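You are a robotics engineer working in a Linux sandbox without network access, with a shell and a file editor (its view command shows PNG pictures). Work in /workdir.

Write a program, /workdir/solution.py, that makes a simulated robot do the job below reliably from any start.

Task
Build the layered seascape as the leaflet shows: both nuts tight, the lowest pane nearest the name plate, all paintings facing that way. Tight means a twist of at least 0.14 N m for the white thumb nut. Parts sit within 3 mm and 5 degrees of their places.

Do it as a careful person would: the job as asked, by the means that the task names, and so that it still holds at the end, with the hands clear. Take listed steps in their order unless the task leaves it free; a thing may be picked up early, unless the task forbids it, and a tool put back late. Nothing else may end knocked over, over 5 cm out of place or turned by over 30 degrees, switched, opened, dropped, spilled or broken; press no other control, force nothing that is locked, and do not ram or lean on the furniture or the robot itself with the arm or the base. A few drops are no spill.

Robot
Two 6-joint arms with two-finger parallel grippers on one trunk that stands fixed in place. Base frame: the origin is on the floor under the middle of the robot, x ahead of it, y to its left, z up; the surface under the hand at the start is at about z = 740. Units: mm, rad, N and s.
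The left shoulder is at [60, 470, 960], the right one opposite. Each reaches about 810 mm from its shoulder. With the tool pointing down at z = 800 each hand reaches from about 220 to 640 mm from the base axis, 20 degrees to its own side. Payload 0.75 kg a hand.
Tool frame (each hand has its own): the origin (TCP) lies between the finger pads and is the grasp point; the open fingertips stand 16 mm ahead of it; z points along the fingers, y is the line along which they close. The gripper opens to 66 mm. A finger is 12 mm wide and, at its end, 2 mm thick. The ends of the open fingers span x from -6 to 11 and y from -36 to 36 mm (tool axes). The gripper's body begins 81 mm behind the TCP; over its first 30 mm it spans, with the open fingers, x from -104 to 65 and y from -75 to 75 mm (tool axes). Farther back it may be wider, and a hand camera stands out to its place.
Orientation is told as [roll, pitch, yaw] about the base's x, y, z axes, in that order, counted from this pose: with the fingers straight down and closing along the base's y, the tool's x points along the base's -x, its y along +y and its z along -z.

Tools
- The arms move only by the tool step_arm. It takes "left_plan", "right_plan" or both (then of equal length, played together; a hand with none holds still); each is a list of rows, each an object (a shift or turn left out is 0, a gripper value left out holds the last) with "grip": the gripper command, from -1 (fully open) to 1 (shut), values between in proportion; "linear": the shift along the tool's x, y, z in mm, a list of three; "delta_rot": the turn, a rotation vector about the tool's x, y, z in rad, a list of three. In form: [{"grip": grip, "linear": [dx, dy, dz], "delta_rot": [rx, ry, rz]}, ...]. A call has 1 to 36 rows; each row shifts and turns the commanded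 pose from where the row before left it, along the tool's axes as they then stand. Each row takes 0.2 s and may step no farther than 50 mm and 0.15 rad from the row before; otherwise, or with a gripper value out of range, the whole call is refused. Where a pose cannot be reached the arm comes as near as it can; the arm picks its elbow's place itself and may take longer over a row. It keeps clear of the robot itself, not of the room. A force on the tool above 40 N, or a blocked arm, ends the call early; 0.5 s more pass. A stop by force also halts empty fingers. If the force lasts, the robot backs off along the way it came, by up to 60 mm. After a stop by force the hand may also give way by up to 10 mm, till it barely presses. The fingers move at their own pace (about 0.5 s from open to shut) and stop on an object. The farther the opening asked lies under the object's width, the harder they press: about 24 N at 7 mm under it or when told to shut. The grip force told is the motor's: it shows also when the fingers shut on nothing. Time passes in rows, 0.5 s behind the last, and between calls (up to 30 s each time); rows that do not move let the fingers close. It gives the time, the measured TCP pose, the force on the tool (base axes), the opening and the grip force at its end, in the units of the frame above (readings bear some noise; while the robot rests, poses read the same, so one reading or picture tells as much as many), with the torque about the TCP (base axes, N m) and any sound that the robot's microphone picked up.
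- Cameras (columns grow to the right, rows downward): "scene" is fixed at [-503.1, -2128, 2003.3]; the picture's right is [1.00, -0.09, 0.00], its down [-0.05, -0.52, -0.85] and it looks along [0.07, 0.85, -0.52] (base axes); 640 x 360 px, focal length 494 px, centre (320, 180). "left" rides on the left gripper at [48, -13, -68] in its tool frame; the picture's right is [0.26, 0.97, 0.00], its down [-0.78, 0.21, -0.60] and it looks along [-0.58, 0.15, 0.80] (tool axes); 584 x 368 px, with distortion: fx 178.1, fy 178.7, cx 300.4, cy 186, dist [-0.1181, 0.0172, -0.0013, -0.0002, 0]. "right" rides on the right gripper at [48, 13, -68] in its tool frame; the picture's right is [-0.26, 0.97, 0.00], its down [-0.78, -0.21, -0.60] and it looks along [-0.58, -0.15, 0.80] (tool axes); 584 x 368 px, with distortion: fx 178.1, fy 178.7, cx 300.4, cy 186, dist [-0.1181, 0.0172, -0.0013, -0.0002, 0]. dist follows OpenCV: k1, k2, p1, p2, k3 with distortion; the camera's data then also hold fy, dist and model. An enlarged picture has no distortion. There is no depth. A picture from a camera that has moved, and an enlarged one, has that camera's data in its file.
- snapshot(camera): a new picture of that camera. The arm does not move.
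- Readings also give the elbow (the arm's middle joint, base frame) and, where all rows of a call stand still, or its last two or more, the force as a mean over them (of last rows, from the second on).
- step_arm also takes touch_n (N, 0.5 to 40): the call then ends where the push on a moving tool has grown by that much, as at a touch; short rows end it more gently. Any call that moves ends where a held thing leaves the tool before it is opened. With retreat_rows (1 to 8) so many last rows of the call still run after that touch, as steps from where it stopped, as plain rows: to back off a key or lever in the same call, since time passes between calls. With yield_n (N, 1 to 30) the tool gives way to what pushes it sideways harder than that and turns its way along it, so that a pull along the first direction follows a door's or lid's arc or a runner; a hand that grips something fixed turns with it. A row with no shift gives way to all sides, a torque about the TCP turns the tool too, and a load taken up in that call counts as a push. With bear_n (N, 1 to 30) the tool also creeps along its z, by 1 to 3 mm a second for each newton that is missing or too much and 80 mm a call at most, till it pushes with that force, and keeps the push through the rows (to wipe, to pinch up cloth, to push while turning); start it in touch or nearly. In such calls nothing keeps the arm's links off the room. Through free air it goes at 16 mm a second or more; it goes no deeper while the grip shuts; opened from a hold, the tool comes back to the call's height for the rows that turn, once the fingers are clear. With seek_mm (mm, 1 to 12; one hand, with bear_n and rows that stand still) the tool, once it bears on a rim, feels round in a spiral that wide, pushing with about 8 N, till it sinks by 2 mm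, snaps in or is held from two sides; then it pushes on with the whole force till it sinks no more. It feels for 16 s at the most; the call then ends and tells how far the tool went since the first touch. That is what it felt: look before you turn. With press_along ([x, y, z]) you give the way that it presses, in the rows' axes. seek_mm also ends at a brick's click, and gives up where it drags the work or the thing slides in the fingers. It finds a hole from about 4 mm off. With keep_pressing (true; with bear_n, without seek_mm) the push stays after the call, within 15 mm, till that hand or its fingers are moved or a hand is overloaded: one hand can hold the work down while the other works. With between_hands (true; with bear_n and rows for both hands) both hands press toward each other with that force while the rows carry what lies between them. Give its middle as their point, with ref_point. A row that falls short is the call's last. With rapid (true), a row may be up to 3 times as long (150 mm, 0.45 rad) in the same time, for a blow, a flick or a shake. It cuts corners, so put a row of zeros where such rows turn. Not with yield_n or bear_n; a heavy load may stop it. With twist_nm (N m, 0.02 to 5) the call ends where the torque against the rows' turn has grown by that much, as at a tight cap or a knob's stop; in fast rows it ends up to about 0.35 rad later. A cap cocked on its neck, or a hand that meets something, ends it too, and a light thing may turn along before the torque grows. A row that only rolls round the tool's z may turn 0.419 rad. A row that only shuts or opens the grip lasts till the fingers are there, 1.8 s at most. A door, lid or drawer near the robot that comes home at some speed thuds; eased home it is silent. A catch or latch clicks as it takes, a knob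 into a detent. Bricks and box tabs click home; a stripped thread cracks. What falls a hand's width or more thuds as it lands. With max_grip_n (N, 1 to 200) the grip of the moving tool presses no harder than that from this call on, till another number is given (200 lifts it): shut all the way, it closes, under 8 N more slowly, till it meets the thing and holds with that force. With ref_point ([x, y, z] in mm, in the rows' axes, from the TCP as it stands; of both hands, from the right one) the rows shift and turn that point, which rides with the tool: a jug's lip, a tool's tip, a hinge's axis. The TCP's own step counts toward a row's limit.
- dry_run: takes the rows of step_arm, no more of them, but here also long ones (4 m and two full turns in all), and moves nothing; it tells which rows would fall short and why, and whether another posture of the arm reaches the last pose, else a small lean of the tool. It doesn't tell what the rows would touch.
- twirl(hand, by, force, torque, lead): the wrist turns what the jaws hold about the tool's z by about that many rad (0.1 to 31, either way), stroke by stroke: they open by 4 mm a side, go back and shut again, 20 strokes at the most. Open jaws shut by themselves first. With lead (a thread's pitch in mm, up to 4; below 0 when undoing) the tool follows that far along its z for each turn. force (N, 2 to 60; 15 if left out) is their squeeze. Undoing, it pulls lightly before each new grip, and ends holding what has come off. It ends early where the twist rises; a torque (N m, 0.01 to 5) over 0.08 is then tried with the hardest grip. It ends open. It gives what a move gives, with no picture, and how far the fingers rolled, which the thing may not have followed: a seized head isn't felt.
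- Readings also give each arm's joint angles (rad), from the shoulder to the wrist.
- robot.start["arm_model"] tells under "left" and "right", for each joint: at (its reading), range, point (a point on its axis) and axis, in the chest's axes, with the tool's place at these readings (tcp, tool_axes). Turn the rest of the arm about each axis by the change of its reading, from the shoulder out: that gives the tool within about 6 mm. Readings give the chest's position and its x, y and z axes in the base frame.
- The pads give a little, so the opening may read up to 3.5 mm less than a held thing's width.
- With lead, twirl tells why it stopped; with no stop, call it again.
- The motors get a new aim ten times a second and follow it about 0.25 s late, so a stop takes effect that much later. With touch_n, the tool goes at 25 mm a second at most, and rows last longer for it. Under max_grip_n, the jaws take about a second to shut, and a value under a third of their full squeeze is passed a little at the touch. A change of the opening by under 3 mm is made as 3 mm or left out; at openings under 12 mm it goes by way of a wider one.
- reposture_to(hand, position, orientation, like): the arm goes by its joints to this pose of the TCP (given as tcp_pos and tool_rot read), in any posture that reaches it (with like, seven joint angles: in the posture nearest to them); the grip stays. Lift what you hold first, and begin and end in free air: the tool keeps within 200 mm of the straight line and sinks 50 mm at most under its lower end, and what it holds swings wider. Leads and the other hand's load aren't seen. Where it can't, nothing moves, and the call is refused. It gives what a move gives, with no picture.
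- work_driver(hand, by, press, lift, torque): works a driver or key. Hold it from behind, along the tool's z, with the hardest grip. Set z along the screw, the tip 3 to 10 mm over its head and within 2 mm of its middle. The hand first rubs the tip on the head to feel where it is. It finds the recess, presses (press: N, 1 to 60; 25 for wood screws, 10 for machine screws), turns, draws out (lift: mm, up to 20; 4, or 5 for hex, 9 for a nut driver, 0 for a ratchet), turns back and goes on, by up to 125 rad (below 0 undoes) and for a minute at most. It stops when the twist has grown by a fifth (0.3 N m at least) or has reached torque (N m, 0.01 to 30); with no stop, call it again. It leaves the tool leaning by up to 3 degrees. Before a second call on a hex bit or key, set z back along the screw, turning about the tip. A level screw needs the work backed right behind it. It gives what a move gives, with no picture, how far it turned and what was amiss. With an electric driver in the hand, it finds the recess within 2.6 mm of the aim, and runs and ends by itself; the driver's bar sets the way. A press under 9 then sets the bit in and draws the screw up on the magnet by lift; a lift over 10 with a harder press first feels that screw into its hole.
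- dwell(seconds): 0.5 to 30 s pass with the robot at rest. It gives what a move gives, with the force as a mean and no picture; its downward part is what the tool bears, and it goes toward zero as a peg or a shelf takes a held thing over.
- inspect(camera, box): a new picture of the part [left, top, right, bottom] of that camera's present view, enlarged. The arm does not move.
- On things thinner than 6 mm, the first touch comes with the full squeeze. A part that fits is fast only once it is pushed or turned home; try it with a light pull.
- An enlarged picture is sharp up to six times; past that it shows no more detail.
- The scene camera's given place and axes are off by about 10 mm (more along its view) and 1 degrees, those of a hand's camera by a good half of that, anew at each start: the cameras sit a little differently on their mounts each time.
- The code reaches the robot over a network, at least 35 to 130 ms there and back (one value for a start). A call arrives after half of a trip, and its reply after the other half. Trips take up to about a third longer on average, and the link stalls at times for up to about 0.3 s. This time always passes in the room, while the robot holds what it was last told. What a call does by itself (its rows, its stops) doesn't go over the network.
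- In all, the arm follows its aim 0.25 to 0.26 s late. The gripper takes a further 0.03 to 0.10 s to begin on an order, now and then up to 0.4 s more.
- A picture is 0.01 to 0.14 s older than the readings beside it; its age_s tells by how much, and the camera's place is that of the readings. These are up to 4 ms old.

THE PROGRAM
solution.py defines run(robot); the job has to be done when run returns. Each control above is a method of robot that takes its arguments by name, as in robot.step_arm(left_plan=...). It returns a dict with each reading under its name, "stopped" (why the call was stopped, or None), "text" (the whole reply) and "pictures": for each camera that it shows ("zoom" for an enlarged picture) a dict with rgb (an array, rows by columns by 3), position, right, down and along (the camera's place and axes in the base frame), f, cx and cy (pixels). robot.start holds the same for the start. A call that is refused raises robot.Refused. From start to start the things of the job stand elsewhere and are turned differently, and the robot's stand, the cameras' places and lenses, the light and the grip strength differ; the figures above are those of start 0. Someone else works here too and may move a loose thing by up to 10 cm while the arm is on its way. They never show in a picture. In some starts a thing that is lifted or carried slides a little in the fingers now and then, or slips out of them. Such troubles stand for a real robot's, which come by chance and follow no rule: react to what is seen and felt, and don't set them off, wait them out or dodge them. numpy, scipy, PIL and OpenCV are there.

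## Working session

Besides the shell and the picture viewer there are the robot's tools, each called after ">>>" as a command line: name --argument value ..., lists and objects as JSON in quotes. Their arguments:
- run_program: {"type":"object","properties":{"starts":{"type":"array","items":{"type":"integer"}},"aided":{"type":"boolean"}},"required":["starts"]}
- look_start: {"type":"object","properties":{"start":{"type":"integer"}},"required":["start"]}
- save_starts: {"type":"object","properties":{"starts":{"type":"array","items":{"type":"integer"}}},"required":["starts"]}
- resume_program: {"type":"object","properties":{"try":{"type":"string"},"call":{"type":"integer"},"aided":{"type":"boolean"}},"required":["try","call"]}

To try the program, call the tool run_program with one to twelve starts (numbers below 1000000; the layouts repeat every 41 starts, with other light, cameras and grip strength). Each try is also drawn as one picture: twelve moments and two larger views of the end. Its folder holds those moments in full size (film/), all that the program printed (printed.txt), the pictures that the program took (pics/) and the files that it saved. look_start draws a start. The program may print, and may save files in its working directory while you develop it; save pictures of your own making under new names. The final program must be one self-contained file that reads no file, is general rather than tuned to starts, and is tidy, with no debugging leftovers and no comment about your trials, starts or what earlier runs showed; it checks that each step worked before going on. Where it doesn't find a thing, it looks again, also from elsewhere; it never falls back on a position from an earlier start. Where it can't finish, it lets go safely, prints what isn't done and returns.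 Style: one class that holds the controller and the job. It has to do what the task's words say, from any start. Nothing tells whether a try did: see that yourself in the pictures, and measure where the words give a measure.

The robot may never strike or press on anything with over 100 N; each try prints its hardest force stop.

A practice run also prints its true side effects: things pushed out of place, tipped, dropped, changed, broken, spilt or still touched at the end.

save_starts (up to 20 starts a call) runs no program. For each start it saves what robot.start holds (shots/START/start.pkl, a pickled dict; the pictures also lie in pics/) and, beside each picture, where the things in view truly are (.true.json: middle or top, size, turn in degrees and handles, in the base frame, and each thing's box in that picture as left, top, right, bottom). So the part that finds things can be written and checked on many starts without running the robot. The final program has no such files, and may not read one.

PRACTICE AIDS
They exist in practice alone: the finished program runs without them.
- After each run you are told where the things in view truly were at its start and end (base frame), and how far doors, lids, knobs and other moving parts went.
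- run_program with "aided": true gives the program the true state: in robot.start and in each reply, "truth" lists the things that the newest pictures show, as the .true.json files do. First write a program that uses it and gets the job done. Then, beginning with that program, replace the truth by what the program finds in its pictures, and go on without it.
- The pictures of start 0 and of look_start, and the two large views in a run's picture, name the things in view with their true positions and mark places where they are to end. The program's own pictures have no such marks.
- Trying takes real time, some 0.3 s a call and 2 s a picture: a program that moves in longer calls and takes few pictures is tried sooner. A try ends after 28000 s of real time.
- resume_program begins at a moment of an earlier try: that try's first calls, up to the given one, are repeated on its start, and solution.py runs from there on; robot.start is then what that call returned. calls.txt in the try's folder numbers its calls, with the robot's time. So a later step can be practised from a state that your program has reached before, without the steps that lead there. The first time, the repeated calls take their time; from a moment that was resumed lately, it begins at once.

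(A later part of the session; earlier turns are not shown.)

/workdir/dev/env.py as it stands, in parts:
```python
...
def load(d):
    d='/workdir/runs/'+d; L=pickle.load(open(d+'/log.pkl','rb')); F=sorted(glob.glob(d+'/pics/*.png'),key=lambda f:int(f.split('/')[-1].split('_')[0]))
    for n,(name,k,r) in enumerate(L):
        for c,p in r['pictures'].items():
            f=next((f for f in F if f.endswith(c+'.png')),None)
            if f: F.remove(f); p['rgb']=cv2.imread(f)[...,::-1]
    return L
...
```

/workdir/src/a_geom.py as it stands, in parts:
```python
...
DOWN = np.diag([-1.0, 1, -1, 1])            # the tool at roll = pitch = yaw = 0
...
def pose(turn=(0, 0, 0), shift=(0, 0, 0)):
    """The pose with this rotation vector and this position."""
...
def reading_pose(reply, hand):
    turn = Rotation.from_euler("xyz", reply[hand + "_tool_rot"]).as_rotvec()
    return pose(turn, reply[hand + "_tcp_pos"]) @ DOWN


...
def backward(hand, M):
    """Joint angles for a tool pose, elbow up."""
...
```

>>> run_program --starts '[42,44,45,49,50,54,55,59,65,78]' --aided true

```text
start 42: the program ran to its end; ended at 463 s after 224 calls; force stops 0; side effects: none; picture: runs/021_start42/film.png
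truly, at the start (base frame, mm): seascape base middle [535.0, 24.0, 778.0], turned -89.0 degrees; light bar middle [390.0, 34.0, 758.0], turned 7.0 degrees; notched rail middle [523.0, 177.0, 763.0], turned -110.0 degrees; notched rail middle [547.0, -115.0, 763.0], turned -89.0 degrees; sand pane middle [409.0, -253.0, 775.0], turned -89.0 degrees; surf pane middle [386.0, 297.0, 781.0], turned -89.0 degrees; wave pane middle [519.0, -252.0, 787.0], turned -89.0 degrees; boat pane middle [471.0, 298.0, 793.0], turned -89.0 degrees; lighthouse pane middle [556.0, 299.0, 799.0], turned -89.0 degrees; hill pane middle [634.0, -270.0, 805.0], turned -89.0 degrees; sunset pane middle [648.0, 320.0, 811.0], turned -89.0 degrees; white thumb nut middle [467.0, -219.0, 759.0], turned -22.0 degrees; white thumb nut middle [340.0, 254.0, 759.0], turned 17.0 degrees; seascape board middle [605.0, 25.0, 751.0], turned -89.0 degrees; seascape leaflet middle [777.0, 27.0, 883.0], turned -89.0 degrees
truly, at the end (base frame, mm): seascape base middle [450.0, 23.0, 778.0], turned -95.0 degrees; light bar middle [450.0, 23.0, 771.0], turned 85.0 degrees; notched rail middle [456.0, 88.0, 785.0], turned 85.0 degrees; notched rail middle [445.0, -42.0, 785.0], turned -95.0 degrees; sand pane middle [409.0, -253.0, 775.0], turned -89.0 degrees; surf pane middle [386.0, 297.0, 781.0], turned -89.0 degrees; wave pane middle [519.0, -252.0, 787.0], turned -89.0 degrees; boat pane middle [471.0, 298.0, 793.0], turned -89.0 degrees; lighthouse pane middle [554.0, 299.0, 799.0], turned -89.0 degrees; hill pane middle [634.0, -270.0, 805.0], turned -89.0 degrees; sunset pane middle [651.0, 320.0, 811.0], turned -89.0 degrees; white thumb nut middle [467.0, -219.0, 759.0], turned -22.0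 degrees; white thumb nut middle [430.0, 63.0, 782.0], turned 175.0 degrees; seascape board middle [605.0, 25.0, 751.0], turned -89.0 degrees; seascape leaflet middle [777.0, 27.0, 883.0], turned -89.0 degrees; blue glass block middle [625.0, 478.0, 751.0], turned 75.0 degrees
Traceback (most recent call last):
  File "solution.py", line 1637, in g
    r.say(name.upper(),*[getattr(x,'name',x) for x in a if isinstance(x,str) or hasattr(x,'name')]); out=f(s,*a,**k)
                                                                                                         ~^^^^^^^^^^
  File "solution.py", line 1435, in screw
    raise RuntimeError("a nut doesn't get tight")
RuntimeError: a nut doesn't get tight

start 44: the program ran to its end; ended at 353 s after 185 calls; force stops 0; side effects: none; picture: runs/021_start44/film.png
truly, at the start (base frame, mm): seascape base middle [475.0, 32.0, 778.0], turned -90.0 degrees; light bar middle [298.0, -63.0, 758.0], turned 6.0 degrees; notched rail middle [484.0, 171.0, 763.0], turned 90.0 degrees; notched rail middle [486.0, -108.0, 763.0], turned -90.0 degrees; sand pane middle [347.0, -244.0, 775.0], turned -90.0 degrees; surf pane middle [329.0, 306.0, 781.0], turned -90.0 degrees; wave pane middle [457.0, -243.0, 787.0], turned -90.0 degrees; boat pane middle [414.0, 306.0, 793.0], turned -90.0 degrees; lighthouse pane middle [499.0, 307.0, 799.0], turned -90.0 degrees; hill pane middle [572.0, -263.0, 805.0], turned -90.0 degrees; sunset pane middle [591.0, 327.0, 811.0], turned -90.0 degrees; white thumb nut middle [346.0, -72.0, 759.0], turned 39.0 degrees; white thumb nut middle [351.0, 220.0, 759.0], turned -175.0 degrees; seascape board middle [545.0, 32.0, 751.0], turned -90.0 degrees; seascape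 leaflet middle [717.0, 33.0, 883.0], turned -90.0 degrees
truly, at the end (base frame, mm): seascape base middle [418.0, 47.0, 778.0], turned -77.0 degrees; light bar middle [418.0, 46.0, 771.0], turned 103.0 degrees; notched rail middle [402.0, 110.0, 785.0], turned 103.0 degrees; notched rail middle [432.0, -17.0, 785.0], turned -77.0 degrees; sand pane middle [347.0, -244.0, 775.0], turned -90.0 degrees; surf pane middle [329.0, 306.0, 781.0], turned -90.0 degrees; wave pane middle [457.0, -243.0, 787.0], turned -90.0 degrees; boat pane middle [414.0, 306.0, 793.0], turned -90.0 degrees; lighthouse pane middle [499.0, 307.0, 799.0], turned -90.0 degrees; hill pane middle [572.0, -263.0, 805.0], turned -90.0 degrees; sunset pane middle [593.0, 327.0, 811.0], turned -90.0 degrees; white thumb nut middle [434.0, -23.0, 807.0], turned 71.0 degrees; white thumb nut middle [351.0, 220.0, 759.0], turned -175.0 degrees; seascape board middle [545.0, 32.0, 751.0], turned -90.0 degrees; seascape leaflet middle [717.0, 33.0, 883.0], turned -90.0 degrees; blue glass block middle [575.0, 528.0, 751.0], turned 75.0 degrees
Traceback (most recent call last):
  File "solution.py", line 1164, in search
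    views = self.survey()
  File "solution.py", line 1626, in survey
    if s.surveys>MAXSURVEY: raise KeyboardInterrupt('dev survey limit')
                            ^^^^^^^^^^^^^^^^^^^^^^^^^^^^^^^^^^^^^^^^^^^
KeyboardInterrupt: dev survey limit

start 45: the program ran to its end; ended at 503 s after 281 calls; force stops 0; side effects: none; picture: runs/021_start45/film.png
truly, at the start (base frame, mm): seascape base middle [531.0, 26.0, 778.0], turned -91.0 degrees; light bar middle [370.0, 65.0, 758.0], turned -152.0 degrees; notched rail middle [544.0, 165.0, 763.0], turned 89.0 degrees; notched rail middle [539.0, -113.0, 763.0], turned -91.0 degrees; sand pane middle [396.0, -247.0, 775.0], turned -91.0 degrees; surf pane middle [391.0, 304.0, 781.0], turned -91.0 degrees; wave pane middle [506.0, -249.0, 787.0], turned -91.0 degrees; boat pane middle [476.0, 302.0, 793.0], turned -91.0 degrees; lighthouse pane middle [561.0, 301.0, 799.0], turned -91.0 degrees; hill pane middle [621.0, -271.0, 805.0], turned -91.0 degrees; sunset pane middle [654.0, 319.0, 811.0], turned -91.0 degrees; white thumb nut middle [459.0, -198.0, 759.0], turned 127.0 degrees; white thumb nut middle [420.0, 204.0, 759.0], turned 76.0 degrees; seascape board middle [601.0, 25.0, 751.0], turned -91.0 degrees
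truly, at the end (base frame, mm): seascape base middle [423.0, 39.0, 778.0], turned -97.0 degrees; light bar middle [422.0, 40.0, 771.0], turned -97.0 degrees; notched rail middle [431.0, 104.0, 785.0], turned 83.0 degrees; notched rail middle [415.0, -25.0, 785.0], turned -97.0 degrees; sand pane middle [396.0, -247.0, 775.0], turned -91.0 degrees; surf pane middle [391.0, 304.0, 781.0], turned -91.0 degrees; wave pane middle [506.0, -248.0, 787.0], turned -91.0 degrees; boat pane middle [476.0, 302.0, 793.0], turned -91.0 degrees; lighthouse pane middle [561.0, 301.0, 799.0], turned -91.0 degrees; hill pane middle [621.0, -271.0, 805.0], turned -91.0 degrees; sunset pane middle [656.0, 319.0, 811.0], turned -91.0 degrees; white thumb nut middle [414.0, -32.0, 808.0], turned -31.0 degrees; white thumb nut middle [431.0, 110.0, 807.0], turned -114.0 degrees; seascape board middle [601.0, 25.0, 751.0], turned -91.0 degrees; seascape leaflet middle [773.0, 22.0, 883.0], turned -91.0 degrees; blue glass block middle [625.0, 478.0, 751.0], turned 75.0 degrees
Traceback (most recent call last):
  File "solution.py", line 812, in call
    reply = getattr(self.robot, control)(**arguments)
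  File "solution.py", line 1579, in f
    if r.get('t',0)>s.limit: raise KeyboardInterrupt('dev time limit')
                             ^^^^^^^^^^^^^^^^^^^^^^^^^^^^^^^^^^^^^^^^^
KeyboardInterrupt: dev time limit

start 49: the program ran to its end; ended at 564 s after 285 calls; force stops 0; side effects: none; picture: runs/021_start49/film.png
truly, at the start (base frame, mm): seascape base middle [485.0, -20.0, 778.0], turned -90.0 degrees; light bar middle [336.0, -68.0, 758.0], turned -177.0 degrees; notched rail middle [299.0, 290.0, 763.0], turned 175.0 degrees; notched rail middle [495.0, -159.0, 763.0], turned -90.0 degrees; sand pane middle [355.0, -295.0, 775.0], turned -90.0 degrees; surf pane middle [340.0, 255.0, 781.0], turned -90.0 degrees; wave pane middle [465.0, -295.0, 787.0], turned -90.0 degrees; boat pane middle [425.0, 255.0, 793.0], turned -90.0 degrees; lighthouse pane middle [510.0, 255.0, 799.0], turned -90.0 degrees; hill pane middle [580.0, -315.0, 805.0], turned -90.0 degrees; sunset pane middle [603.0, 275.0, 811.0], turned -90.0 degrees; white thumb nut middle [430.0, -261.0, 759.0], turned 27.0 degrees; white thumb nut middle [375.0, 277.0, 759.0], turned 30.0 degrees; seascape board middle [555.0, -20.0, 751.0], turned -90.0 degrees
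truly, at the end (base frame, mm): seascape base middle [409.0, 1.0, 778.0], turned -85.0 degrees; light bar middle [409.0, 0.0, 771.0], turned 95.0 degrees; notched rail middle [404.0, 66.0, 785.0], turned 95.0 degrees; notched rail middle [415.0, -65.0, 785.0], turned -85.0 degrees; sand pane middle [355.0, -295.0, 775.0], turned -90.0 degrees; surf pane middle [340.0, 255.0, 781.0], turned -90.0 degrees; wave pane middle [465.0, -295.0, 787.0], turned -90.0 degrees; boat pane middle [425.0, 255.0, 793.0], turned -90.0 degrees; lighthouse pane middle [510.0, 255.0, 799.0], turned -90.0 degrees; hill pane middle [580.0, -315.0, 805.0], turned -90.0 degrees; sunset pane middle [605.0, 275.0, 811.0], turned -90.0 degrees; white thumb nut middle [416.0, -70.0, 807.0], turned 30.0 degrees; white thumb nut middle [403.0, 72.0, 807.0], turned 118.0 degrees; seascape board middle [555.0, -20.0, 751.0], turned -90.0 degrees; seascape leaflet middle [727.0, -20.0, 883.0], turned -90.0 degrees; blue glass block middle [575.0, 428.0, 751.0], turned 75.0 degrees
Traceback (most recent call last):
  File "solution.py", line 812, in call
    reply = getattr(self.robot, control)(**arguments)
  File "solution.py", line 1579, in f
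    if r.get('t',0)>s.limit: raise KeyboardInterrupt('dev time limit')
                             ^^^^^^^^^^^^^^^^^^^^^^^^^^^^^^^^^^^^^^^^^
KeyboardInterrupt: dev time limit

start 50: the program ran to its end; ended at 487 s after 290 calls; force stops 0; side effects: none; picture: runs/021_start50/film.png
truly, at the start (base frame, mm): seascape base middle [487.0, 139.0, 778.0], turned -88.0 degrees; light bar middle [337.0, 133.0, 758.0], turned 2.0 degrees; notched rail middle [491.0, 278.0, 763.0], turned 92.0 degrees; notched rail middle [502.0, 0.0, 763.0], turned -88.0 degrees; sand pane middle [367.0, -141.0, 775.0], turned -88.0 degrees; surf pane middle [332.0, 408.0, 781.0], turned -88.0 degrees; wave pane middle [476.0, -137.0, 787.0], turned -88.0 degrees; boat pane middle [417.0, 411.0, 793.0], turned -88.0 degrees; lighthouse pane middle [502.0, 414.0, 799.0], turned -88.0 degrees; hill pane middle [592.0, -153.0, 805.0], turned -88.0 degrees; sunset pane middle [593.0, 438.0, 811.0], turned -88.0 degrees; white thumb nut middle [289.0, 80.0, 759.0], turned -85.0 degrees; white thumb nut middle [358.0, 14.0, 759.0], turned 51.0 degrees; seascape board middle [556.0, 141.0, 751.0], turned -88.0 degrees; seascape leaflet middle [728.0, 147.0, 883.0], turned -88.0 degrees; teal t-shirt middle [473.0, -470.0, 770.0], its own corners (two of the hem, then the upper outer ends) [[396.0, -449.0, 742.0], [462.0, -499.0, 745.0], [461.0, -556.0, 741.0], [418.0, -381.0, 741.0]], the middle of its top edge [572.0, -495.0, 749.0], 18% lying open
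truly, at the end (base frame, mm): seascape base middle [399.0, 94.0, 778.0], turned -88.0 degrees; light bar middle [400.0, 94.0, 771.0], turned -88.0 degrees; notched rail middle [397.0, 160.0, 785.0], turned 92.0 degrees; notched rail middle [401.0, 29.0, 785.0], turned -88.0 degrees; sand pane middle [367.0, -141.0, 775.0], turned -88.0 degrees; surf pane middle [332.0, 408.0, 781.0], turned -88.0 degrees; boat pane middle [417.0, 411.0, 793.0], turned -88.0 degrees; lighthouse pane middle [502.0, 414.0, 799.0], turned -88.0 degrees; hill pane middle [592.0, -153.0, 805.0], turned -88.0 degrees; sunset pane middle [596.0, 438.0, 811.0], turned -88.0 degrees; white thumb nut middle [397.0, 166.0, 807.0], turned -81.0 degrees; white thumb nut middle [401.0, 23.0, 807.0], turned 57.0 degrees; seascape board middle [557.0, 141.0, 751.0], turned -88.0 degrees; teal t-shirt middle [473.0, -470.0, 770.0], its own corners (two of the hem, then the upper outer ends) [[396.0, -449.0, 742.0], [462.0, -499.0, 745.0], [461.0, -556.0, 741.0], [418.0, -381.0, 741.0]], the middle of its top edge [572.0, -495.0, 749.0], 18% lying open; seascape leaflet middle [728.0, 147.0, 883.0], turned -88.0 degrees
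Traceback (most recent call last):
  File "solution.py", line 812, in call
    reply = getattr(self.robot, control)(**arguments)
  File "solution.py", line 1579, in f
    if r.get('t',0)>s.limit: raise KeyboardInterrupt('dev time limit')
                             ^^^^^^^^^^^^^^^^^^^^^^^^^^^^^^^^^^^^^^^^^
KeyboardInterrupt: dev time limit

start 54: the program ran to its end; ended at 88 s after 47 calls; force stops 0; side effects: none; picture: runs/021_start54/film.png
truly, at the start (base frame, mm): seascape base middle [521.0, 11.0, 778.0], turned -90.0 degrees; light bar middle [371.0, 12.0, 758.0], turned 0.0 degrees; notched rail middle [531.0, 151.0, 763.0], turned 90.0 degrees; notched rail middle [531.0, -128.0, 763.0], turned -90.0 degrees; sand pane middle [391.0, -264.0, 775.0], turned -90.0 degrees; surf pane middle [377.0, 287.0, 781.0], turned -90.0 degrees; wave pane middle [501.0, -264.0, 787.0], turned -90.0 degrees; boat pane middle [462.0, 286.0, 793.0], turned -90.0 degrees; lighthouse pane middle [547.0, 286.0, 799.0], turned -90.0 degrees; hill pane middle [616.0, -284.0, 805.0], turned -90.0 degrees; sunset pane middle [639.0, 306.0, 811.0], turned -90.0 degrees; white thumb nut middle [360.0, 180.0, 759.0], turned 64.0 degrees; white thumb nut middle [492.0, 226.0, 759.0], turned 147.0 degrees; seascape board middle [591.0, 11.0, 751.0], turned -90.0 degrees; teal t-shirt middle [523.0, -620.0, 770.0], its own corners (two of the hem, then the upper outer ends) [[446.0, -599.0, 742.0], [512.0, -649.0, 745.0], [511.0, -706.0, 741.0], [468.0, -531.0, 741.0]], the middle of its top edge [622.0, -645.0, 749.0], 18% lying open
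truly, at the end (base frame, mm): seascape base middle [521.0, 11.0, 778.0], turned -90.0 degrees; light bar middle [371.0, 12.0, 758.0], turned 0.0 degrees; notched rail middle [531.0, 151.0, 763.0], turned 90.0 degrees; notched rail middle [531.0, -128.0, 763.0], turned -90.0 degrees; sand pane middle [391.0, -264.0, 775.0], turned -90.0 degrees; surf pane middle [377.0, 287.0, 781.0], turned -90.0 degrees; wave pane middle [501.0, -264.0, 787.0], turned -90.0 degrees; boat pane middle [462.0, 286.0, 793.0], turned -90.0 degrees; lighthouse pane middle [547.0, 286.0, 799.0], turned -90.0 degrees; hill pane middle [616.0, -284.0, 805.0], turned -90.0 degrees; sunset pane middle [639.0, 306.0, 811.0], turned -90.0 degrees; white thumb nut middle [360.0, 180.0, 759.0], turned 64.0 degrees; white thumb nut middle [492.0, 226.0, 759.0], turned 147.0 degrees; seascape board middle [591.0, 11.0, 751.0], turned -90.0 degrees; seascape leaflet middle [763.0, 11.0, 883.0], turned -90.0 degrees; blue glass block middle [625.0, 478.0, 751.0], turned 75.0 degrees
Traceback (most recent call last):
  File "solution.py", line 1164, in search
    views = self.survey()
  File "solution.py", line 1626, in survey
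    if s.surveys>MAXSURVEY: raise KeyboardInterrupt('dev survey limit')
                            ^^^^^^^^^^^^^^^^^^^^^^^^^^^^^^^^^^^^^^^^^^^
KeyboardInterrupt: dev survey limit

start 55: the program ran to its end; ended at 383 s after 207 calls; force stops 0; side effects: none; picture: runs/021_start55/film.png
truly, at the start (base frame, mm): seascape base middle [523.0, 25.0, 778.0], turned -90.0 degrees; light bar middle [354.0, 41.0, 758.0], turned 167.0 degrees; notched rail middle [533.0, 165.0, 763.0], turned 90.0 degrees; notched rail middle [537.0, -215.0, 763.0], turned -2.0 degrees; sand pane middle [393.0, -250.0, 775.0], turned -90.0 degrees; surf pane middle [377.0, 300.0, 781.0], turned -90.0 degrees; wave pane middle [503.0, -250.0, 787.0], turned -90.0 degrees; boat pane middle [462.0, 300.0, 793.0], turned -90.0 degrees; lighthouse pane middle [547.0, 300.0, 799.0], turned -90.0 degrees; hill pane middle [618.0, -270.0, 805.0], turned -90.0 degrees; sunset pane middle [640.0, 320.0, 811.0], turned -90.0 degrees; white thumb nut middle [372.0, 148.0, 759.0], turned -7.0 degrees; white thumb nut middle [409.0, 204.0, 759.0], turned 140.0 degrees; seascape board middle [593.0, 25.0, 751.0], turned -90.0 degrees
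truly, at the end (base frame, mm): seascape base middle [443.0, -10.0, 778.0], turned -97.0 degrees; light bar middle [443.0, -10.0, 771.0], turned -97.0 degrees; notched rail middle [451.0, 55.0, 785.0], turned 83.0 degrees; notched rail middle [436.0, -75.0, 785.0], turned -97.0 degrees; sand pane middle [393.0, -250.0, 775.0], turned -90.0 degrees; surf pane middle [377.0, 300.0, 781.0], turned -90.0 degrees; wave pane middle [503.0, -250.0, 787.0], turned -90.0 degrees; boat pane middle [462.0, 300.0, 793.0], turned -90.0 degrees; lighthouse pane middle [547.0, 300.0, 799.0], turned -90.0 degrees; hill pane middle [618.0, -270.0, 805.0], turned -90.0 degrees; sunset pane middle [642.0, 320.0, 811.0], turned -90.0 degrees; white thumb nut middle [345.0, -115.0, 759.0], turned -98.0 degrees; white thumb nut middle [451.0, 61.0, 807.0], turned 134.0 degrees; seascape board middle [593.0, 25.0, 751.0], turned -90.0 degrees; seascape leaflet middle [764.0, 26.0, 883.0], turned -90.0 degrees; teal t-shirt middle [523.0, -620.0, 770.0], its own corners (two of the hem, then the upper outer ends) [[446.0, -599.0, 742.0], [512.0, -649.0, 745.0], [511.0, -706.0, 741.0], [468.0, -531.0, 741.0]], the middle of its top edge [622.0, -645.0, 749.0], 18% lying open
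Traceback (most recent call last):
  File "solution.py", line 1164, in search
    views = self.survey()
  File "solution.py", line 1626, in survey
    if s.surveys>MAXSURVEY: raise KeyboardInterrupt('dev survey limit')
                            ^^^^^^^^^^^^^^^^^^^^^^^^^^^^^^^^^^^^^^^^^^^
KeyboardInterrupt: dev survey limit

start 59: the program ran to its end; ended at 256 s after 149 calls; force stops 0; side effects: none; picture: runs/021_start59/film.png
truly, at the start (base frame, mm): seascape base middle [508.0, -47.0, 778.0], turned -177.0 degrees; light bar middle [304.0, -105.0, 758.0], turned -2.0 degrees; notched rail middle [495.0, 117.0, 763.0], turned 89.0 degrees; notched rail middle [443.0, -177.0, 763.0], turned 92.0 degrees; sand pane middle [345.0, -294.0, 775.0], turned -91.0 degrees; surf pane middle [343.0, 256.0, 781.0], turned -91.0 degrees; wave pane middle [455.0, -296.0, 787.0], turned -91.0 degrees; boat pane middle [428.0, 254.0, 793.0], turned -91.0 degrees; lighthouse pane middle [513.0, 252.0, 799.0], turned -91.0 degrees; hill pane middle [569.0, -319.0, 805.0], turned -91.0 degrees; sunset pane middle [606.0, 270.0, 811.0], turned -91.0 degrees; white thumb nut middle [380.0, -279.0, 759.0], turned -171.0 degrees; white thumb nut middle [388.0, 326.0, 759.0], turned 110.0 degrees; seascape board middle [551.0, -24.0, 751.0], turned -91.0 degrees; seascape leaflet middle [723.0, -28.0, 883.0], turned -91.0 degrees
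truly, at the end (base frame, mm): seascape base middle [405.0, -3.0, 778.0], turned -160.0 degrees; light bar middle [406.0, -3.0, 771.0], turned -160.0 degrees; notched rail middle [467.0, 19.0, 785.0], turned 19.0 degrees; notched rail middle [342.0, -25.0, 785.0], turned -160.0 degrees; sand pane middle [345.0, -294.0, 775.0], turned -91.0 degrees; surf pane middle [343.0, 256.0, 781.0], turned -91.0 degrees; wave pane middle [455.0, -296.0, 787.0], turned -91.0 degrees; boat pane middle [428.0, 254.0, 793.0], turned -91.0 degrees; hill pane middle [569.0, -319.0, 805.0], turned -91.0 degrees; white thumb nut middle [380.0, -279.0, 759.0], turned -171.0 degrees; white thumb nut middle [388.0, 326.0, 759.0], turned 110.0 degrees; seascape board middle [551.0, -24.0, 751.0], turned -91.0 degrees; seascape leaflet middle [723.0, -28.0, 883.0], turned -91.0 degrees; teal t-shirt middle [474.0, -670.0, 770.0], its own corners (two of the hem, then the upper outer ends) [[396.0, -649.0, 742.0], [462.0, -699.0, 745.0], [461.0, -756.0, 741.0], [419.0, -581.0, 741.0]], the middle of its top edge [572.0, -695.0, 749.0], 18% lying open
Traceback (most recent call last):
  File "solution.py", line 1164, in search
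    views = self.survey()
  File "solution.py", line 1626, in survey
    if s.surveys>MAXSURVEY: raise KeyboardInterrupt('dev survey limit')
                            ^^^^^^^^^^^^^^^^^^^^^^^^^^^^^^^^^^^^^^^^^^^
KeyboardInterrupt: dev survey limit

start 65: the program ran to its end; ended at 236 s after 174 calls; force stops 0; side effects: sea light is still touched; picture: runs/021_start65/film.png
truly, at the start (base frame, mm): seascape base middle [433.0, 40.0, 778.0], turned 90.0 degrees; light bar middle [434.0, 278.0, 758.0], turned -10.0 degrees; notched rail middle [545.0, 169.0, 763.0], turned 90.0 degrees; notched rail middle [515.0, -133.0, 763.0], turned 85.0 degrees; sand pane middle [405.0, -245.0, 775.0], turned -90.0 degrees; surf pane middle [390.0, 305.0, 781.0], turned -90.0 degrees; wave pane middle [515.0, -245.0, 787.0], turned -90.0 degrees; boat pane middle [475.0, 305.0, 793.0], turned -90.0 degrees; lighthouse pane middle [560.0, 305.0, 799.0], turned -90.0 degrees; hill pane middle [630.0, -265.0, 805.0], turned -90.0 degrees; sunset pane middle [652.0, 325.0, 811.0], turned -90.0 degrees; white thumb nut middle [564.0, -221.0, 759.0], turned 149.0 degrees; white thumb nut middle [421.0, 167.0, 759.0], turned -38.0 degrees; seascape board middle [605.0, 30.0, 751.0], turned -90.0 degrees; seascape leaflet middle [777.0, 30.0, 883.0], turned -90.0 degrees
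truly, at the end (base frame, mm): seascape base middle [433.0, 40.0, 778.0], turned 90.0 degrees; light bar middle [433.0, 37.0, 801.0], turned -91.0 degrees; notched rail middle [545.0, 169.0, 763.0], turned 90.0 degrees; notched rail middle [515.0, -133.0, 763.0], turned 85.0 degrees; sand pane middle [405.0, -245.0, 775.0], turned -90.0 degrees; surf pane middle [390.0, 305.0, 781.0], turned -90.0 degrees; wave pane middle [515.0, -245.0, 787.0], turned -90.0 degrees; boat pane middle [475.0, 305.0, 793.0], turned -90.0 degrees; lighthouse pane middle [560.0, 305.0, 799.0], turned -90.0 degrees; hill pane middle [630.0, -265.0, 805.0], turned -90.0 degrees; sunset pane middle [654.0, 325.0, 811.0], turned -90.0 degrees; white thumb nut middle [564.0, -221.0, 759.0], turned 149.0 degrees; white thumb nut middle [421.0, 167.0, 759.0], turned -38.0 degrees; seascape board middle [605.0, 30.0, 751.0], turned -90.0 degrees; seascape leaflet middle [777.0, 30.0, 883.0], turned -90.0 degrees; teal t-shirt middle [524.0, -620.0, 770.0], its own corners (two of the hem, then the upper outer ends) [[446.0, -599.0, 742.0], [512.0, -649.0, 745.0], [511.0, -706.0, 741.0], [468.0, -531.0, 741.0]], the middle of its top edge [622.0, -645.0, 749.0], 18% lying open
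Traceback (most recent call last):
  File "solution.py", line 1637, in g
    r.say(name.upper(),*[getattr(x,'name',x) for x in a if isinstance(x,str) or hasattr(x,'name')]); out=f(s,*a,**k)
                                                                                                         ~^^^^^^^^^^
  File "solution.py", line 1526, in mount
    raise RuntimeError(f"the {thing.name} doesn't go into its place")
RuntimeError: the light bar doesn't go into its place

start 78: the program ran to its end; ended at 245 s after 143 calls; force stops 0; side effects: none; picture: runs/021_start78/film.png
truly, at the start (base frame, mm): seascape base middle [474.0, 34.0, 778.0], turned -11.0 degrees; light bar middle [352.0, -178.0, 758.0], turned -4.0 degrees; notched rail middle [545.0, 170.0, 763.0], turned 90.0 degrees; notched rail middle [543.0, -108.0, 763.0], turned -90.0 degrees; sand pane middle [402.0, -243.0, 775.0], turned -90.0 degrees; surf pane middle [391.0, 307.0, 781.0], turned -90.0 degrees; wave pane middle [512.0, -244.0, 787.0], turned -90.0 degrees; boat pane middle [476.0, 307.0, 793.0], turned -90.0 degrees; lighthouse pane middle [561.0, 306.0, 799.0], turned -90.0 degrees; hill pane middle [627.0, -264.0, 805.0], turned -90.0 degrees; sunset pane middle [654.0, 326.0, 811.0], turned -90.0 degrees; white thumb nut middle [455.0, -188.0, 759.0], turned 96.0 degrees; white thumb nut middle [349.0, 178.0, 759.0], turned -165.0 degrees
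truly, at the end (base frame, mm): seascape base middle [451.0, 3.0, 778.0], turned -18.0 degrees; light bar middle [464.0, 17.0, 780.0], turned -174.0 degrees; notched rail middle [389.0, 24.0, 785.0], turned 162.0 degrees; notched rail middle [513.0, -18.0, 785.0], turned -18.0 degrees; sand pane middle [402.0, -243.0, 775.0], turned -90.0 degrees; surf pane middle [391.0, 307.0, 781.0], turned -90.0 degrees; wave pane middle [512.0, -244.0, 787.0], turned -90.0 degrees; boat pane middle [476.0, 307.0, 793.0], turned -90.0 degrees; lighthouse pane middle [561.0, 306.0, 799.0], turned -90.0 degrees; hill pane middle [627.0, -264.0, 805.0], turned -90.0 degrees; sunset pane middle [654.0, 326.0, 811.0], turned -90.0 degrees; white thumb nut middle [455.0, -188.0, 759.0], turned 96.0 degrees; white thumb nut middle [349.0, 178.0, 759.0], turned -165.0 degrees; seascape board middle [604.0, 31.0, 751.0], turned -90.0 degrees; seascape leaflet middle [776.0, 30.0, 883.0], turned -90.0 degrees
Traceback (most recent call last):
  File "solution.py", line 1164, in search
    views = self.survey()
  File "solution.py", line 1626, in survey
    if s.surveys>MAXSURVEY: raise KeyboardInterrupt('dev survey limit')
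                            ^^^^^^^^^^^^^^^^^^^^^^^^^^^^^^^^^^^^^^^^^^^
KeyboardInterrupt: dev survey limit
```

```bash
cd /workdir && awk '/MARK near/{f=1} f' runs/021_start42/log.txt | cut -c1-210 | grep -v "TRUE" | head -90
```

```text
133 MARK near t 239.8
133 MOUNT nut
133 STAGE nut
133 PLAN nut ('left', 3, 1.9, 36.7, '(0.0,0.0,20.0|0.0,0.0,150.0)')
133 STAGE -> ..
133 PICK nut
133 TAKE_HOLD nut
134  travel left True [334.28 254.87 804.95] miss [-0.19 -0.92 -0.99]
135   see nut True 0.84/35/1.5 0.85/35/0.9 0.85/35/0.3 moved (1.5,0.3,-0.4|0.1,-0.1,-0.2) pose (335.3,255.3,749.9|0.0,-0.0,44.8)
136   glide left True miss [ 0.5  -1.14  0.29] [0.03 0.02 0.13] F [3.1, -2.5, 4.9] op 38.0 
137   glide left True miss [ 0.34 -0.12  0.15] [ 0.09 -0.04 -0.04] F [2.8, -2.8, 4.7] op 38.0 
138   glide left True miss [0.41 0.04 1.09] [ 0.14 -0.07 -0.06] F [1.8, -2.9, 6.8] op 38.0 
139   grip left 0 -> 19.5 22.2
139 TAKE_HOLD -> True
140   glide left True miss [-0.07  0.52 -0.69] [-0.09 -0.13 -0.06] F [-1.1, 0.9, -9.8] op 19.5 in base (-85.7,248.1,33.6|-0.3,-0.2,41.6)
140 PICK -> True
140 INSERT left
142  travel left True [430.37  83.36 845.75] miss [ 0.46 -0.18  0.76]
143   see nut True 0.76/39/2.0 0.81/38/1.6 0.86/39/1.1 moved (-0.4,1.0,-0.4|-0.3,-0.2,-0.1) pose (-1.4,-0.6,21.0|173.7,-46.5,-0.4)
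143   see base True 0.68/461/2.5 0.68/461/1.8 0.69/461/0.9 moved (-1.4,-0.5,-0.6|0.3,-0.1,-0.3) pose (433.2,11.8,750.0|0.2,0.1,2.8)
144   glide left True miss [-0.17 -0.06  0.8 ] [-0.11 -0.15  0.22] F [-13.0, 16.3, 1.8] op 19.1 in base (-0.1,71.5,66.8|-0.1,-0.2,-41.1)
145   see nut True 0.85/38/1.0 0.85/38/0.9 0.87/37/0.6 moved (0.1,0.2,0.1|-0.0,-0.1,-0.0) pose (-1.5,-0.8,20.9|173.7,-46.4,-0.5)
145   see base True 0.67/445/1.2 0.67/446/1.2 0.67/446/0.9 moved (-0.0,0.2,-0.2|0.1,-0.0,-0.0) pose (433.2,11.8,750.0|0.2,0.1,2.8)
146   glide left True miss [ 1.26 -1.33  2.07] [-0.42 -0.24 -0.06] F [-6.9, 7.9, 3.5] op 19.1 in base (1.3,70.1,61.1|-0.3,-0.4,-41.4)
147   glide left True miss [ 0.55 -0.96  0.58] [-0.28 -0.08  0.07] F [2.3, -3.1, 5.0] op 19.1 in base (0.5,70.5,55.6|-0.2,-0.2,-41.3)
148   glide left True miss [ 0.76 -1.62  2.41] [-0.47 -0.34 -0.02] F [12.4, -13.5, 10.8] op 19.1 in base (0.8,69.8,54.2|-0.4,-0.5,-41.4)
148 ENTERED left
149   roll left 2.75 None at 2.73 twist 0.083 op 19.1 22.2 F [-4.7, 2.7, 7.5] tool [-7.08 67.89 70.44]
150   see nut True 0.61/38/1.6 0.83/40/2.1 0.88/39/1.2 moved (-0.4,-0.6,1.4|1.1,1.8,0.1) pose (-1.5,-0.1,19.5|-173.5,46.5,-2.6)
150   see base True 0.73/480/3.0 0.73/478/1.5 0.73/479/1.1 moved (0.9,-0.3,-0.5|0.0,-0.2,-0.5) pose (433.6,11.6,750.0|0.2,0.1,2.5)
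150 ENTERED -> True
150 INSERT -> True
150 SCREW left
151   roll left -2.75 31.7 at -2.74 twist 0.011 op 32.3 0.1 F [-1.2, 1.9, -1.5] tool [-7.48 68.01 70.78]
152   see base True 0.70/409/1.0 0.71/406/0.9 0.70/430/1.1 moved (0.3,-0.9,0.2|-0.2,-0.1,0.0) pose (433.6,11.5,750.0|0.2,0.1,2.5)
153   glide left True miss [-3.34 -4.58  2.08] [-0.31  0.16 -0.36] F [10.6, -17.5, -3.3] op 32.7 
154   glide left True miss [-3.05 -4.28  2.28] [-0.31  0.16 -0.25] F [10.2, -16.3, -3.3] op 32.7 
155   roll left 2.75 0 at 2.74 twist 0.02 op 19.1 22.5 F [4.0, -5.5, 0.5] tool [-4.27 66.5  72.3 ]
156   roll left -2.75 31.7 at -2.74 twist 0.023 op 31.4 0.2 F [-3.7, 4.6, -1.9] tool [-3.88 66.19 72.69]
157   see base True 0.74/434/5.6 0.74/434/2.3 0.74/434/1.4 moved (2.0,1.6,-0.1|0.1,-0.2,-1.2) pose (434.8,12.6,750.0|0.2,0.0,1.4)
158   glide left True miss [-5.45 -5.16  1.4 ] [-0.44  0.09 -0.34] F [-5.3, -0.2, 4.6] op 32.0 
159   glide left True miss [-5.23 -5.2   1.26] [-0.49  0.38 -0.36] F [-19.0, 14.5, 2.8] op 32.0 
160   roll left 2.75 0 at 2.73 twist 0.031 op 19.1 21.9 F [-12.0, 11.4, -0.7] tool [-6.48 68.61 70.49]
161   roll left -2.75 31.7 at -2.74 twist -0.041 op 31.4 0.1 F [-7.6, 9.4, -2.3] tool [-6.98 67.53 72.68]
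162   see base True 0.27/398/2.4 0.37/428/3.4 0.68/435/1.7 moved (6.7,1.5,-0.2|0.3,-0.1,-3.0) pose (441.3,14.1,749.9|0.5,-0.1,-1.6)
163   glide left True miss [-5.65 -4.98  1.35] [-0.2   0.49 -0.35] F [-19.7, 15.2, 2.7] op 32.3 
164   glide left True miss [-5.63 -5.09 -0.53] [-0.35  0.55 -0.27] F [-2.9, -1.9, 5.1] op 32.3 
165   roll left 2.75 0 at 2.74 twist 0.118 op 19.1 21.6 F [4.6, -5.6, 0.6] tool [-6.3  67.36 68.47]
166   roll left -2.75 31.7 at -2.74 twist -0.011 op 32.0 0.0 F [-6.1, 8.0, -1.4] tool [-5.11 67.33 70.63]
167   see base True 0.30/438/3.3 0.31/438/2.1 0.74/433/1.5 moved (2.4,7.4,-0.2|-0.2,-0.1,-0.6) pose (443.8,21.2,749.8|0.2,-0.2,-2.2)
168   glide left True miss [ 0.59 -0.43  1.52] [-0.01  0.2   0.06] F [16.6, -18.7, -3.0] op 32.0 
169   roll left 2.75 0 at 2.73 twist 0.037 op 5.3 21.6 F [2.0, -1.0, -0.4] tool [-0.15 73.48 70.59]
170   roll left -2.75 31.7 at -2.74 twist 0.02 op 31.4 0.1 F [-6.2, 8.6, -3.2] tool [-0.48 73.85 71.11]
171   see base True 0.70/418/2.3 0.70/418/1.2 0.70/418/0.6 moved (1.0,0.0,0.2|0.1,-0.0,-0.3) pose (444.3,21.3,749.9|0.3,-0.1,-2.5)
172   glide left True miss [-1.39  1.3   0.49] [0.33 0.33 0.01] F [-2.0, 2.0, 3.4] op 31.4 
173   glide left True miss [-2.37  1.78 -2.85] [0.56 0.54 0.01] F [-12.9, 13.9, 2.1] op 31.4 
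174   roll left 2.75 0 at 2.73 twist -0.011 op 5.3 22.4 F [-11.3, 9.8, -1.0] tool [-3.69 74.39 66.18]
175   roll left -2.75 31.7 at -2.74 twist 0.008 op 31.4 0.0 F [-2.8, 2.6, -1.0] tool [-2.96 74.02 67.88]
176   see base True 0.70/414/2.3 0.70/415/0.9 0.70/415/0.5 moved (-0.6,1.0,-0.2|0.1,0.1,0.4) pose (444.1,21.6,749.8|0.3,-0.1,-2.3)
177   glide left True miss [1.2  0.62 0.81] [-0.09  0.11  0.07] F [17.1, -18.3, -4.1] op 31.4 
178   roll left 2.75 0 at 2.74 twist 0.024 op 5.3 22.0 F [-10.2, 10.2, 0.4] tool [ 0.98 74.59 70.12]
179   roll left -2.75 31.7 at -2.75 twist -0.02 op 31.4 0.1 F [1.2, -0.6, -1.9] tool [ 1.27 74.72 70.31]
180   see base True 0.68/416/4.8 0.69/414/1.8 0.69/414/0.7 moved (1.6,1.3,-0.2|0.1,0.1,-0.9) pose (445.5,22.4,749.8|0.4,-0.0,-3.1)
181   glide left True miss [-1.05  1.02 -0.3 ] [0.06 0.17 0.28] F [-15.3, 14.7, 1.0] op 31.4 
182   roll left 2.75 0 at 2.73 twist 0.017 op 5.3 22.0 F [-7.2, 7.7, 0.8] tool [-1.63 74.06 68.5 ]
183   roll left -2.75 31.7 at -2.74 twist -0.045 op 31.4 0.0 F [4.2, -3.2, -0.6] tool [-0.91 73.91 68.99]
184   see base True 0.69/412/1.1 0.69/412/0.8 0.69/412/0.6 moved (0.2,1.0,-0.1|0.1,0.1,0.0) pose (445.6,22.8,749.8|0.4,0.0,-3.1)
185   roll left 2.75 0 at 2.74 twist 0.065 op 5.3 21.8 F [-10.5, 10.5, 0.4] tool [-1.05 73.67 69.98]
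186   roll left -2.75 31.7 at -2.74 twist 0.018 op 31.4 0.1 F [10.7, -12.5, 0.3] tool [-0.36 72.53 70.97]
187   see base True 0.68/416/0.8 0.68/416/0.5 0.68/416/0.4 moved (-0.0,0.5,-0.1|0.1,0.0,-0.1) pose (445.7,23.0,749.8|0.4,0.0,-3.2)
188   glide left True miss [-0.14  0.2  -0.84] [ 0.05  0.01 -0.42] F [-6.3, 5.6, 3.5] op 31.4 
189   roll left 2.75 0 at 2.74 twist 0.042 op 5.3 21.4 F [-1.5, 2.1, 0.0] tool [-0.03 73.57 68.3 ]
190   roll left -2.75 31.7 at -2.74 twist -0.004 op 31.4 0.1 F [-2.9, 3.7, -1.7] tool [-0.02 73.46 69.4 ]
191   see base True 0.68/415/1.8 0.68/415/0.8 0.68/415/0.4 moved (0.9,0.7,-0.2|0.1,-0.1,-0.2) pose (445.9,23.2,749.8|0.4,0.0,-3.3)
192   roll left 2.75 0 at 2.73 twist 0.056 op 5.3 22.4 F [6.0, -5.7, -0.3] tool [-0.52 74.2  70.31]
193   roll left -2.75 31.7 at -2.74 twist -0.007 op 31.4 0.0 F [-10.0, 10.3, -1.7] tool [-0.36 74.51 71.41]
194   see base True 0.70/411/2.8 0.70/411/1.1 0.70/411/0.6 moved (1.1,0.8,-0.2|0.0,-0.1,-0.4) pose (446.2,23.3,749.7|0.4,0.0,-3.5)
195   glide left True miss [-0.37  0.09 -0.44] [-0.03 -0.15 -0.23] F [3.7, -3.4, 5.9] op 31.4 
196   roll left 2.75 0 at 2.74 twist 0.012 op 5.3 21.7 F [3.0, -2.2, 1.0] tool [ 0.61 73.69 68.76]
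197   roll left -2.75 31.7 at -2.74 twist 0.022 op 31.4 0.2 F [-1.6, 2.6, 0.2] tool [ 1.18 72.75 71.55]
198   see base True 0.68/415/1.8 0.68/415/0.8 0.68/415/0.4 moved (0.7,1.0,-0.0|0.1,-0.1,-0.2) pose (446.4,23.5,749.7|0.4,0.0,-3.6)
199   glide left True miss [ 1.05 -0.72  2.22] [-0.28 -0.17 -0.29] F [6.8, -6.2, 0.8] op 31.4 
200   glide left True miss [-0.11 -0.8  -0.74] [-0.16 -0.   -0.28] F [0.7, 0.0, 3.0] op 31.4 
201 STOPPED step_arm stopped in row 6 (left hand): the held thing left the tool; the commanded pose is now the measured one
201   TEXT stopped in row 6 (left hand): the held thing left the tool; the commanded pose is now the measured one
201   roll left 2.75 0 at -1.25 twist 0.018 op 0.0 16.7 F [0.2, -3.6, -1.2] tool [-2.44 70.62 68.13]
202   roll left -2.75 31.7 at -2.74 twist 0.024 op 32.0 0.0 F [-5.0, 5.5, -5.3] tool [-1.76 70.04 71.99]
203   see base True 0.71/436/4.9 0.71/436/1.8 0.71/436/0.6 moved (1.5,1.9,0.0|-0.0,-0.1,-0.9) pose (447.5,25.0,749.8|0.4,-0.0,-4.5)
204   glide left True miss [ 1.88 -1.27  4.05] [-0.6  -0.44 -0.02] F [5.0, -5.6, 2.0] op 32.0 
205   glide left True miss [ 1.61 -1.62  3.92] [-0.52 -0.61  0.1 ] F [3.1, -1.3, -1.0] op 32.0 
```

```bash
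cd /workdir && cat > dev/raw.py <<'E'
import pickle,sys,numpy as np
np.set_printoptions(suppress=True,linewidth=200,precision=3)
exec(open('/workdir/src/a_geom.py').read())
L=pickle.load(open(f'/workdir/runs/{sys.argv[1]}/log.pkl','rb')); h=sys.argv[2]; a,b=int(sys.argv[3]),int(sys.argv[4])
C=reading_pose(L[0][2],h)
for n,(name,k,r) in enumerate(L):
    if name=='reposture_to' and k['hand']==h: C=pose(Rotation.from_euler('xyz',k['orientation']).as_rotvec(),k['position'])@DOWN
    if name=='step_arm' and h+'_plan' in k:
        for row in k[h+'_plan']: C=C@pose(row.get('delta_rot',(0,0,0)),row.get('linear',(0,0,0)))
    if r.get('stopped') : C=reading_pose(r,h)
    if a<=n<=b and 'left_tcp_pos' in r:
        q=backward(h,reading_pose(r,h)); c=backward(h,C)
        print(n,name,len(k.get(h+'_plan',[])),'t',r['t'],'pos',np.array(r[h+'_tcp_pos']),'cmd',C[:3,3].round(1),'q',q,'c-q',((c-q)*1000).round(0),'F',r[h+'_wrist_force'])
E
python3 dev/raw.py 021_start42 left 134 169
```

```text
134 step_arm 12 t 244.5 pos [339.1 244.8 803.1] cmd [338.8 247.  803.7] q [ 0.697  0.32   2.089 -0.05   0.698 -2.209] c-q [ -6.  -6.   8.   5.  -5. -10.] F [0.1, -1.5, 5.7]
136 step_arm 3 t 246.0 pos [340.4 245.5 789.9] cmd [339.6 248.2 789.5] q [ 0.692  0.357  2.091 -0.049  0.66  -2.221] c-q [-5. -5. 12.  3. -9. -7.] F [3.1, -2.5, 4.9]
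137 step_arm 2 t 247.0 pos [340.  246.3 777.7] cmd [339.1 248.4 777.4] q [ 0.691  0.388  2.098 -0.052  0.622 -2.223] c-q [-5. -5. 10.  5. -9. -7.] F [2.8, -2.8, 4.7]
138 step_arm 2 t 248.1 pos [339.9 246.3 769.6] cmd [338.8 248.3 768.4] q [ 0.691  0.41   2.1   -0.053  0.599 -2.221] c-q [ -5.  -2.  11.   8. -12.  -8.] F [1.8, -2.9, 6.8]
139 step_arm 1 t 249.1 pos [340.  246.4 769.1] cmd [338.8 248.3 768.4] q [ 0.689  0.411  2.101 -0.049  0.595 -2.229] c-q [-3. -3.  9.  3. -8. -1.] F [4.3, -5.2, 10.9]
140 step_arm 5 t 250.7 pos [340.6 247.3 803.7] cmd [348.  242.4 820.3] q [ 0.688  0.316  2.094 -0.049  0.693 -2.231] c-q [ -3. -40. -10.   3.   6.  -3.] F [-1.1, 0.9, -9.8]
141 step_arm 36 t 258.9 pos [419.5 112.6 848.9] cmd [421.8 109.4 855.2] q [ 0.799  0.629  1.349 -0.047  1.13   1.505] c-q [  0.  -7. -10.   3.   0.  -0.] F [-10.4, 10.9, 0.7]
142 step_arm 13 t 262.1 pos [432.2  72.3 845.5] cmd [433.1  69.4 852. ] q [ 0.834  0.767  1.107 -0.043  1.232  2.747] c-q [ 2. -8. -6. -0.  0.  3.] F [-10.2, 10.8, 1.0]
144 step_arm 2 t 263.9 pos [430.2  70.1 836.7] cmd [432.5  65.8 843. ] q [ 0.843  0.783  1.108 -0.054  1.22   2.76 ] c-q [  1.  -5. -12.   2.  -3.  -4.] F [-13.0, 16.3, 1.8]
146 step_arm 2 t 265.7 pos [431.4  68.7 830.8] cmd [432.4  65.6 835.5] q [ 0.842  0.796  1.104 -0.053  1.208  2.754] c-q [ 2. -6. -6. -0. -3. -2.] F [-6.9, 7.9, 3.5]
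147 step_arm 3 t 266.9 pos [430.7  69.1 825.3] cmd [429.1  69.3 826.6] q [ 0.842  0.803  1.11  -0.052  1.199  2.757] c-q [ 2. -7.  8. -1. -2. -0.] F [2.3, -3.1, 5.0]
148 step_arm 2 t 267.9 pos [430.9  68.4 824. ] cmd [429.1  69.3 823.5] q [ 0.843  0.803  1.115 -0.054  1.188  2.757] c-q [ 1. -2.  6. -0.  1. -0.] F [12.4, -13.5, 10.8]
149 step_arm 14 t 271.3 pos [423.9  68.  819.5] cmd [429.1  69.3 823.5] q [ 0.852  0.809  1.118 -0.048  1.201 -2.733] c-q [ -7.  -9.   3.  -6. -12. -17.] F [-4.7, 2.7, 7.5]
151 step_arm 16 t 276.1 pos [424.2  67.9 819.8] cmd [427.1  64.7 836.5] q [ 0.852  0.809  1.117 -0.05   1.2    2.745] c-q [ -2. -31.  -0.   4.  -1.   5.] F [-1.2, 1.9, -1.5]
153 step_arm 3 t 277.9 pos [427.9  67.5 819.7] cmd [436.7  68.9 845.6] q [ 0.845  0.803  1.13  -0.043  1.172  2.749] c-q [-12. -54.  13.  -5. -10.  -0.] F [10.6, -17.5, -3.3]
154 step_arm 2 t 278.9 pos [428.2  67.8 819.9] cmd [436.8  69.  845.6] q [ 0.844  0.802  1.13  -0.043  1.172  2.75 ] c-q [-11. -54.  13.  -5. -10.  -1.] F [10.2, -16.3, -3.3]
155 step_arm 16 t 285.2 pos [427.4  66.3 821.4] cmd [431.5  64.5 837. ] q [ 0.847  0.8    1.129 -0.042  1.173 -2.743] c-q [ -4. -29.   1.   1.  -2.  -7.] F [4.0, -5.5, 0.5]
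156 step_arm 16 t 289.2 pos [427.8  66.  821.8] cmd [430.6  63.  838.5] q [ 0.846  0.801  1.125 -0.042  1.174  2.744] c-q [ -1. -32.   2.   2.  -3.   6.] F [-3.7, 4.6, -1.9]
158 step_arm 4 t 291.3 pos [428.8  68.9 819. ] cmd [435.8  75.5 819.6] q [ 0.843  0.801  1.135 -0.046  1.167  2.752] c-q [-16.  -2.   1.  -6.  -0.  -4.] F [-5.3, -0.2, 4.6]
159 step_arm 3 t 292.5 pos [429.   68.9 818.8] cmd [437.9  73.1 823.8] q [ 0.841  0.804  1.13  -0.041  1.171  2.749] c-q [-14.  -5.  -8. -10.   1.  -3.] F [-19.0, 14.5, 2.8]
160 step_arm 16 t 298.6 pos [427.8  69.7 819.5] cmd [432.3  65.6 835.9] q [ 0.842  0.805  1.127 -0.042  1.184 -2.732] c-q [ -2. -31.   3.   3. -14. -18.] F [-12.0, 11.4, -0.7]
161 step_arm 16 t 302.8 pos [427.3  68.6 821.7] cmd [431.1  66.4 836.5] q [ 0.844  0.802  1.124 -0.042  1.187  2.744] c-q [ -3. -28.   2.   1.  -5.   6.] F [-7.6, 9.4, -2.3]
163 step_arm 4 t 304.8 pos [438.5  70.  819.1] cmd [447.8  74.  824.2] q [ 0.829  0.832  1.076 -0.046  1.206  2.751] c-q [-15.  -6.  -5.  -8.  -6.  -2.] F [-19.7, 15.2, 2.7]
164 step_arm 3 t 306.1 pos [438.5  69.9 817.2] cmd [445.6  76.3 819.9] q [ 0.828  0.834  1.079 -0.044  1.2    2.75 ] c-q [-14.  -9.   7. -11.  -7.  -5.] F [-2.9, -1.9, 5.1]
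165 step_arm 16 t 311.7 pos [438.   69.9 817.7] cmd [441.9  66.6 834.7] q [ 0.829  0.833  1.078 -0.044  1.203 -2.736] c-q [ -2. -31.   0.   2.  -5. -14.] F [4.6, -5.6, 0.6]
166 step_arm 16 t 315.7 pos [439.2  69.8 819.9] cmd [441.4  66.6 835.2] q [ 0.828  0.832  1.073 -0.046  1.207  2.739] c-q [  0. -30.   4.   3.  -5.  11.] F [-6.1, 8.0, -1.4]
168 step_arm 5 t 317.9 pos [448.2  81.9 819. ] cmd [453.2  79.3 845.9] q [ 0.803  0.821  1.098 -0.051  1.189  2.748] c-q [ -3. -57.  17.  -2. -15.   1.] F [16.6, -18.7, -3.0]
169 step_arm 16 t 324.4 pos [447.9  83.2 819.6] cmd [451.6  78.7 836.4] q [ 0.802  0.82   1.098 -0.053  1.196 -2.73 ] c-q [ -1. -30.  -0.   4.  -9. -20.] F [2.0, -1.0, -0.4]
```

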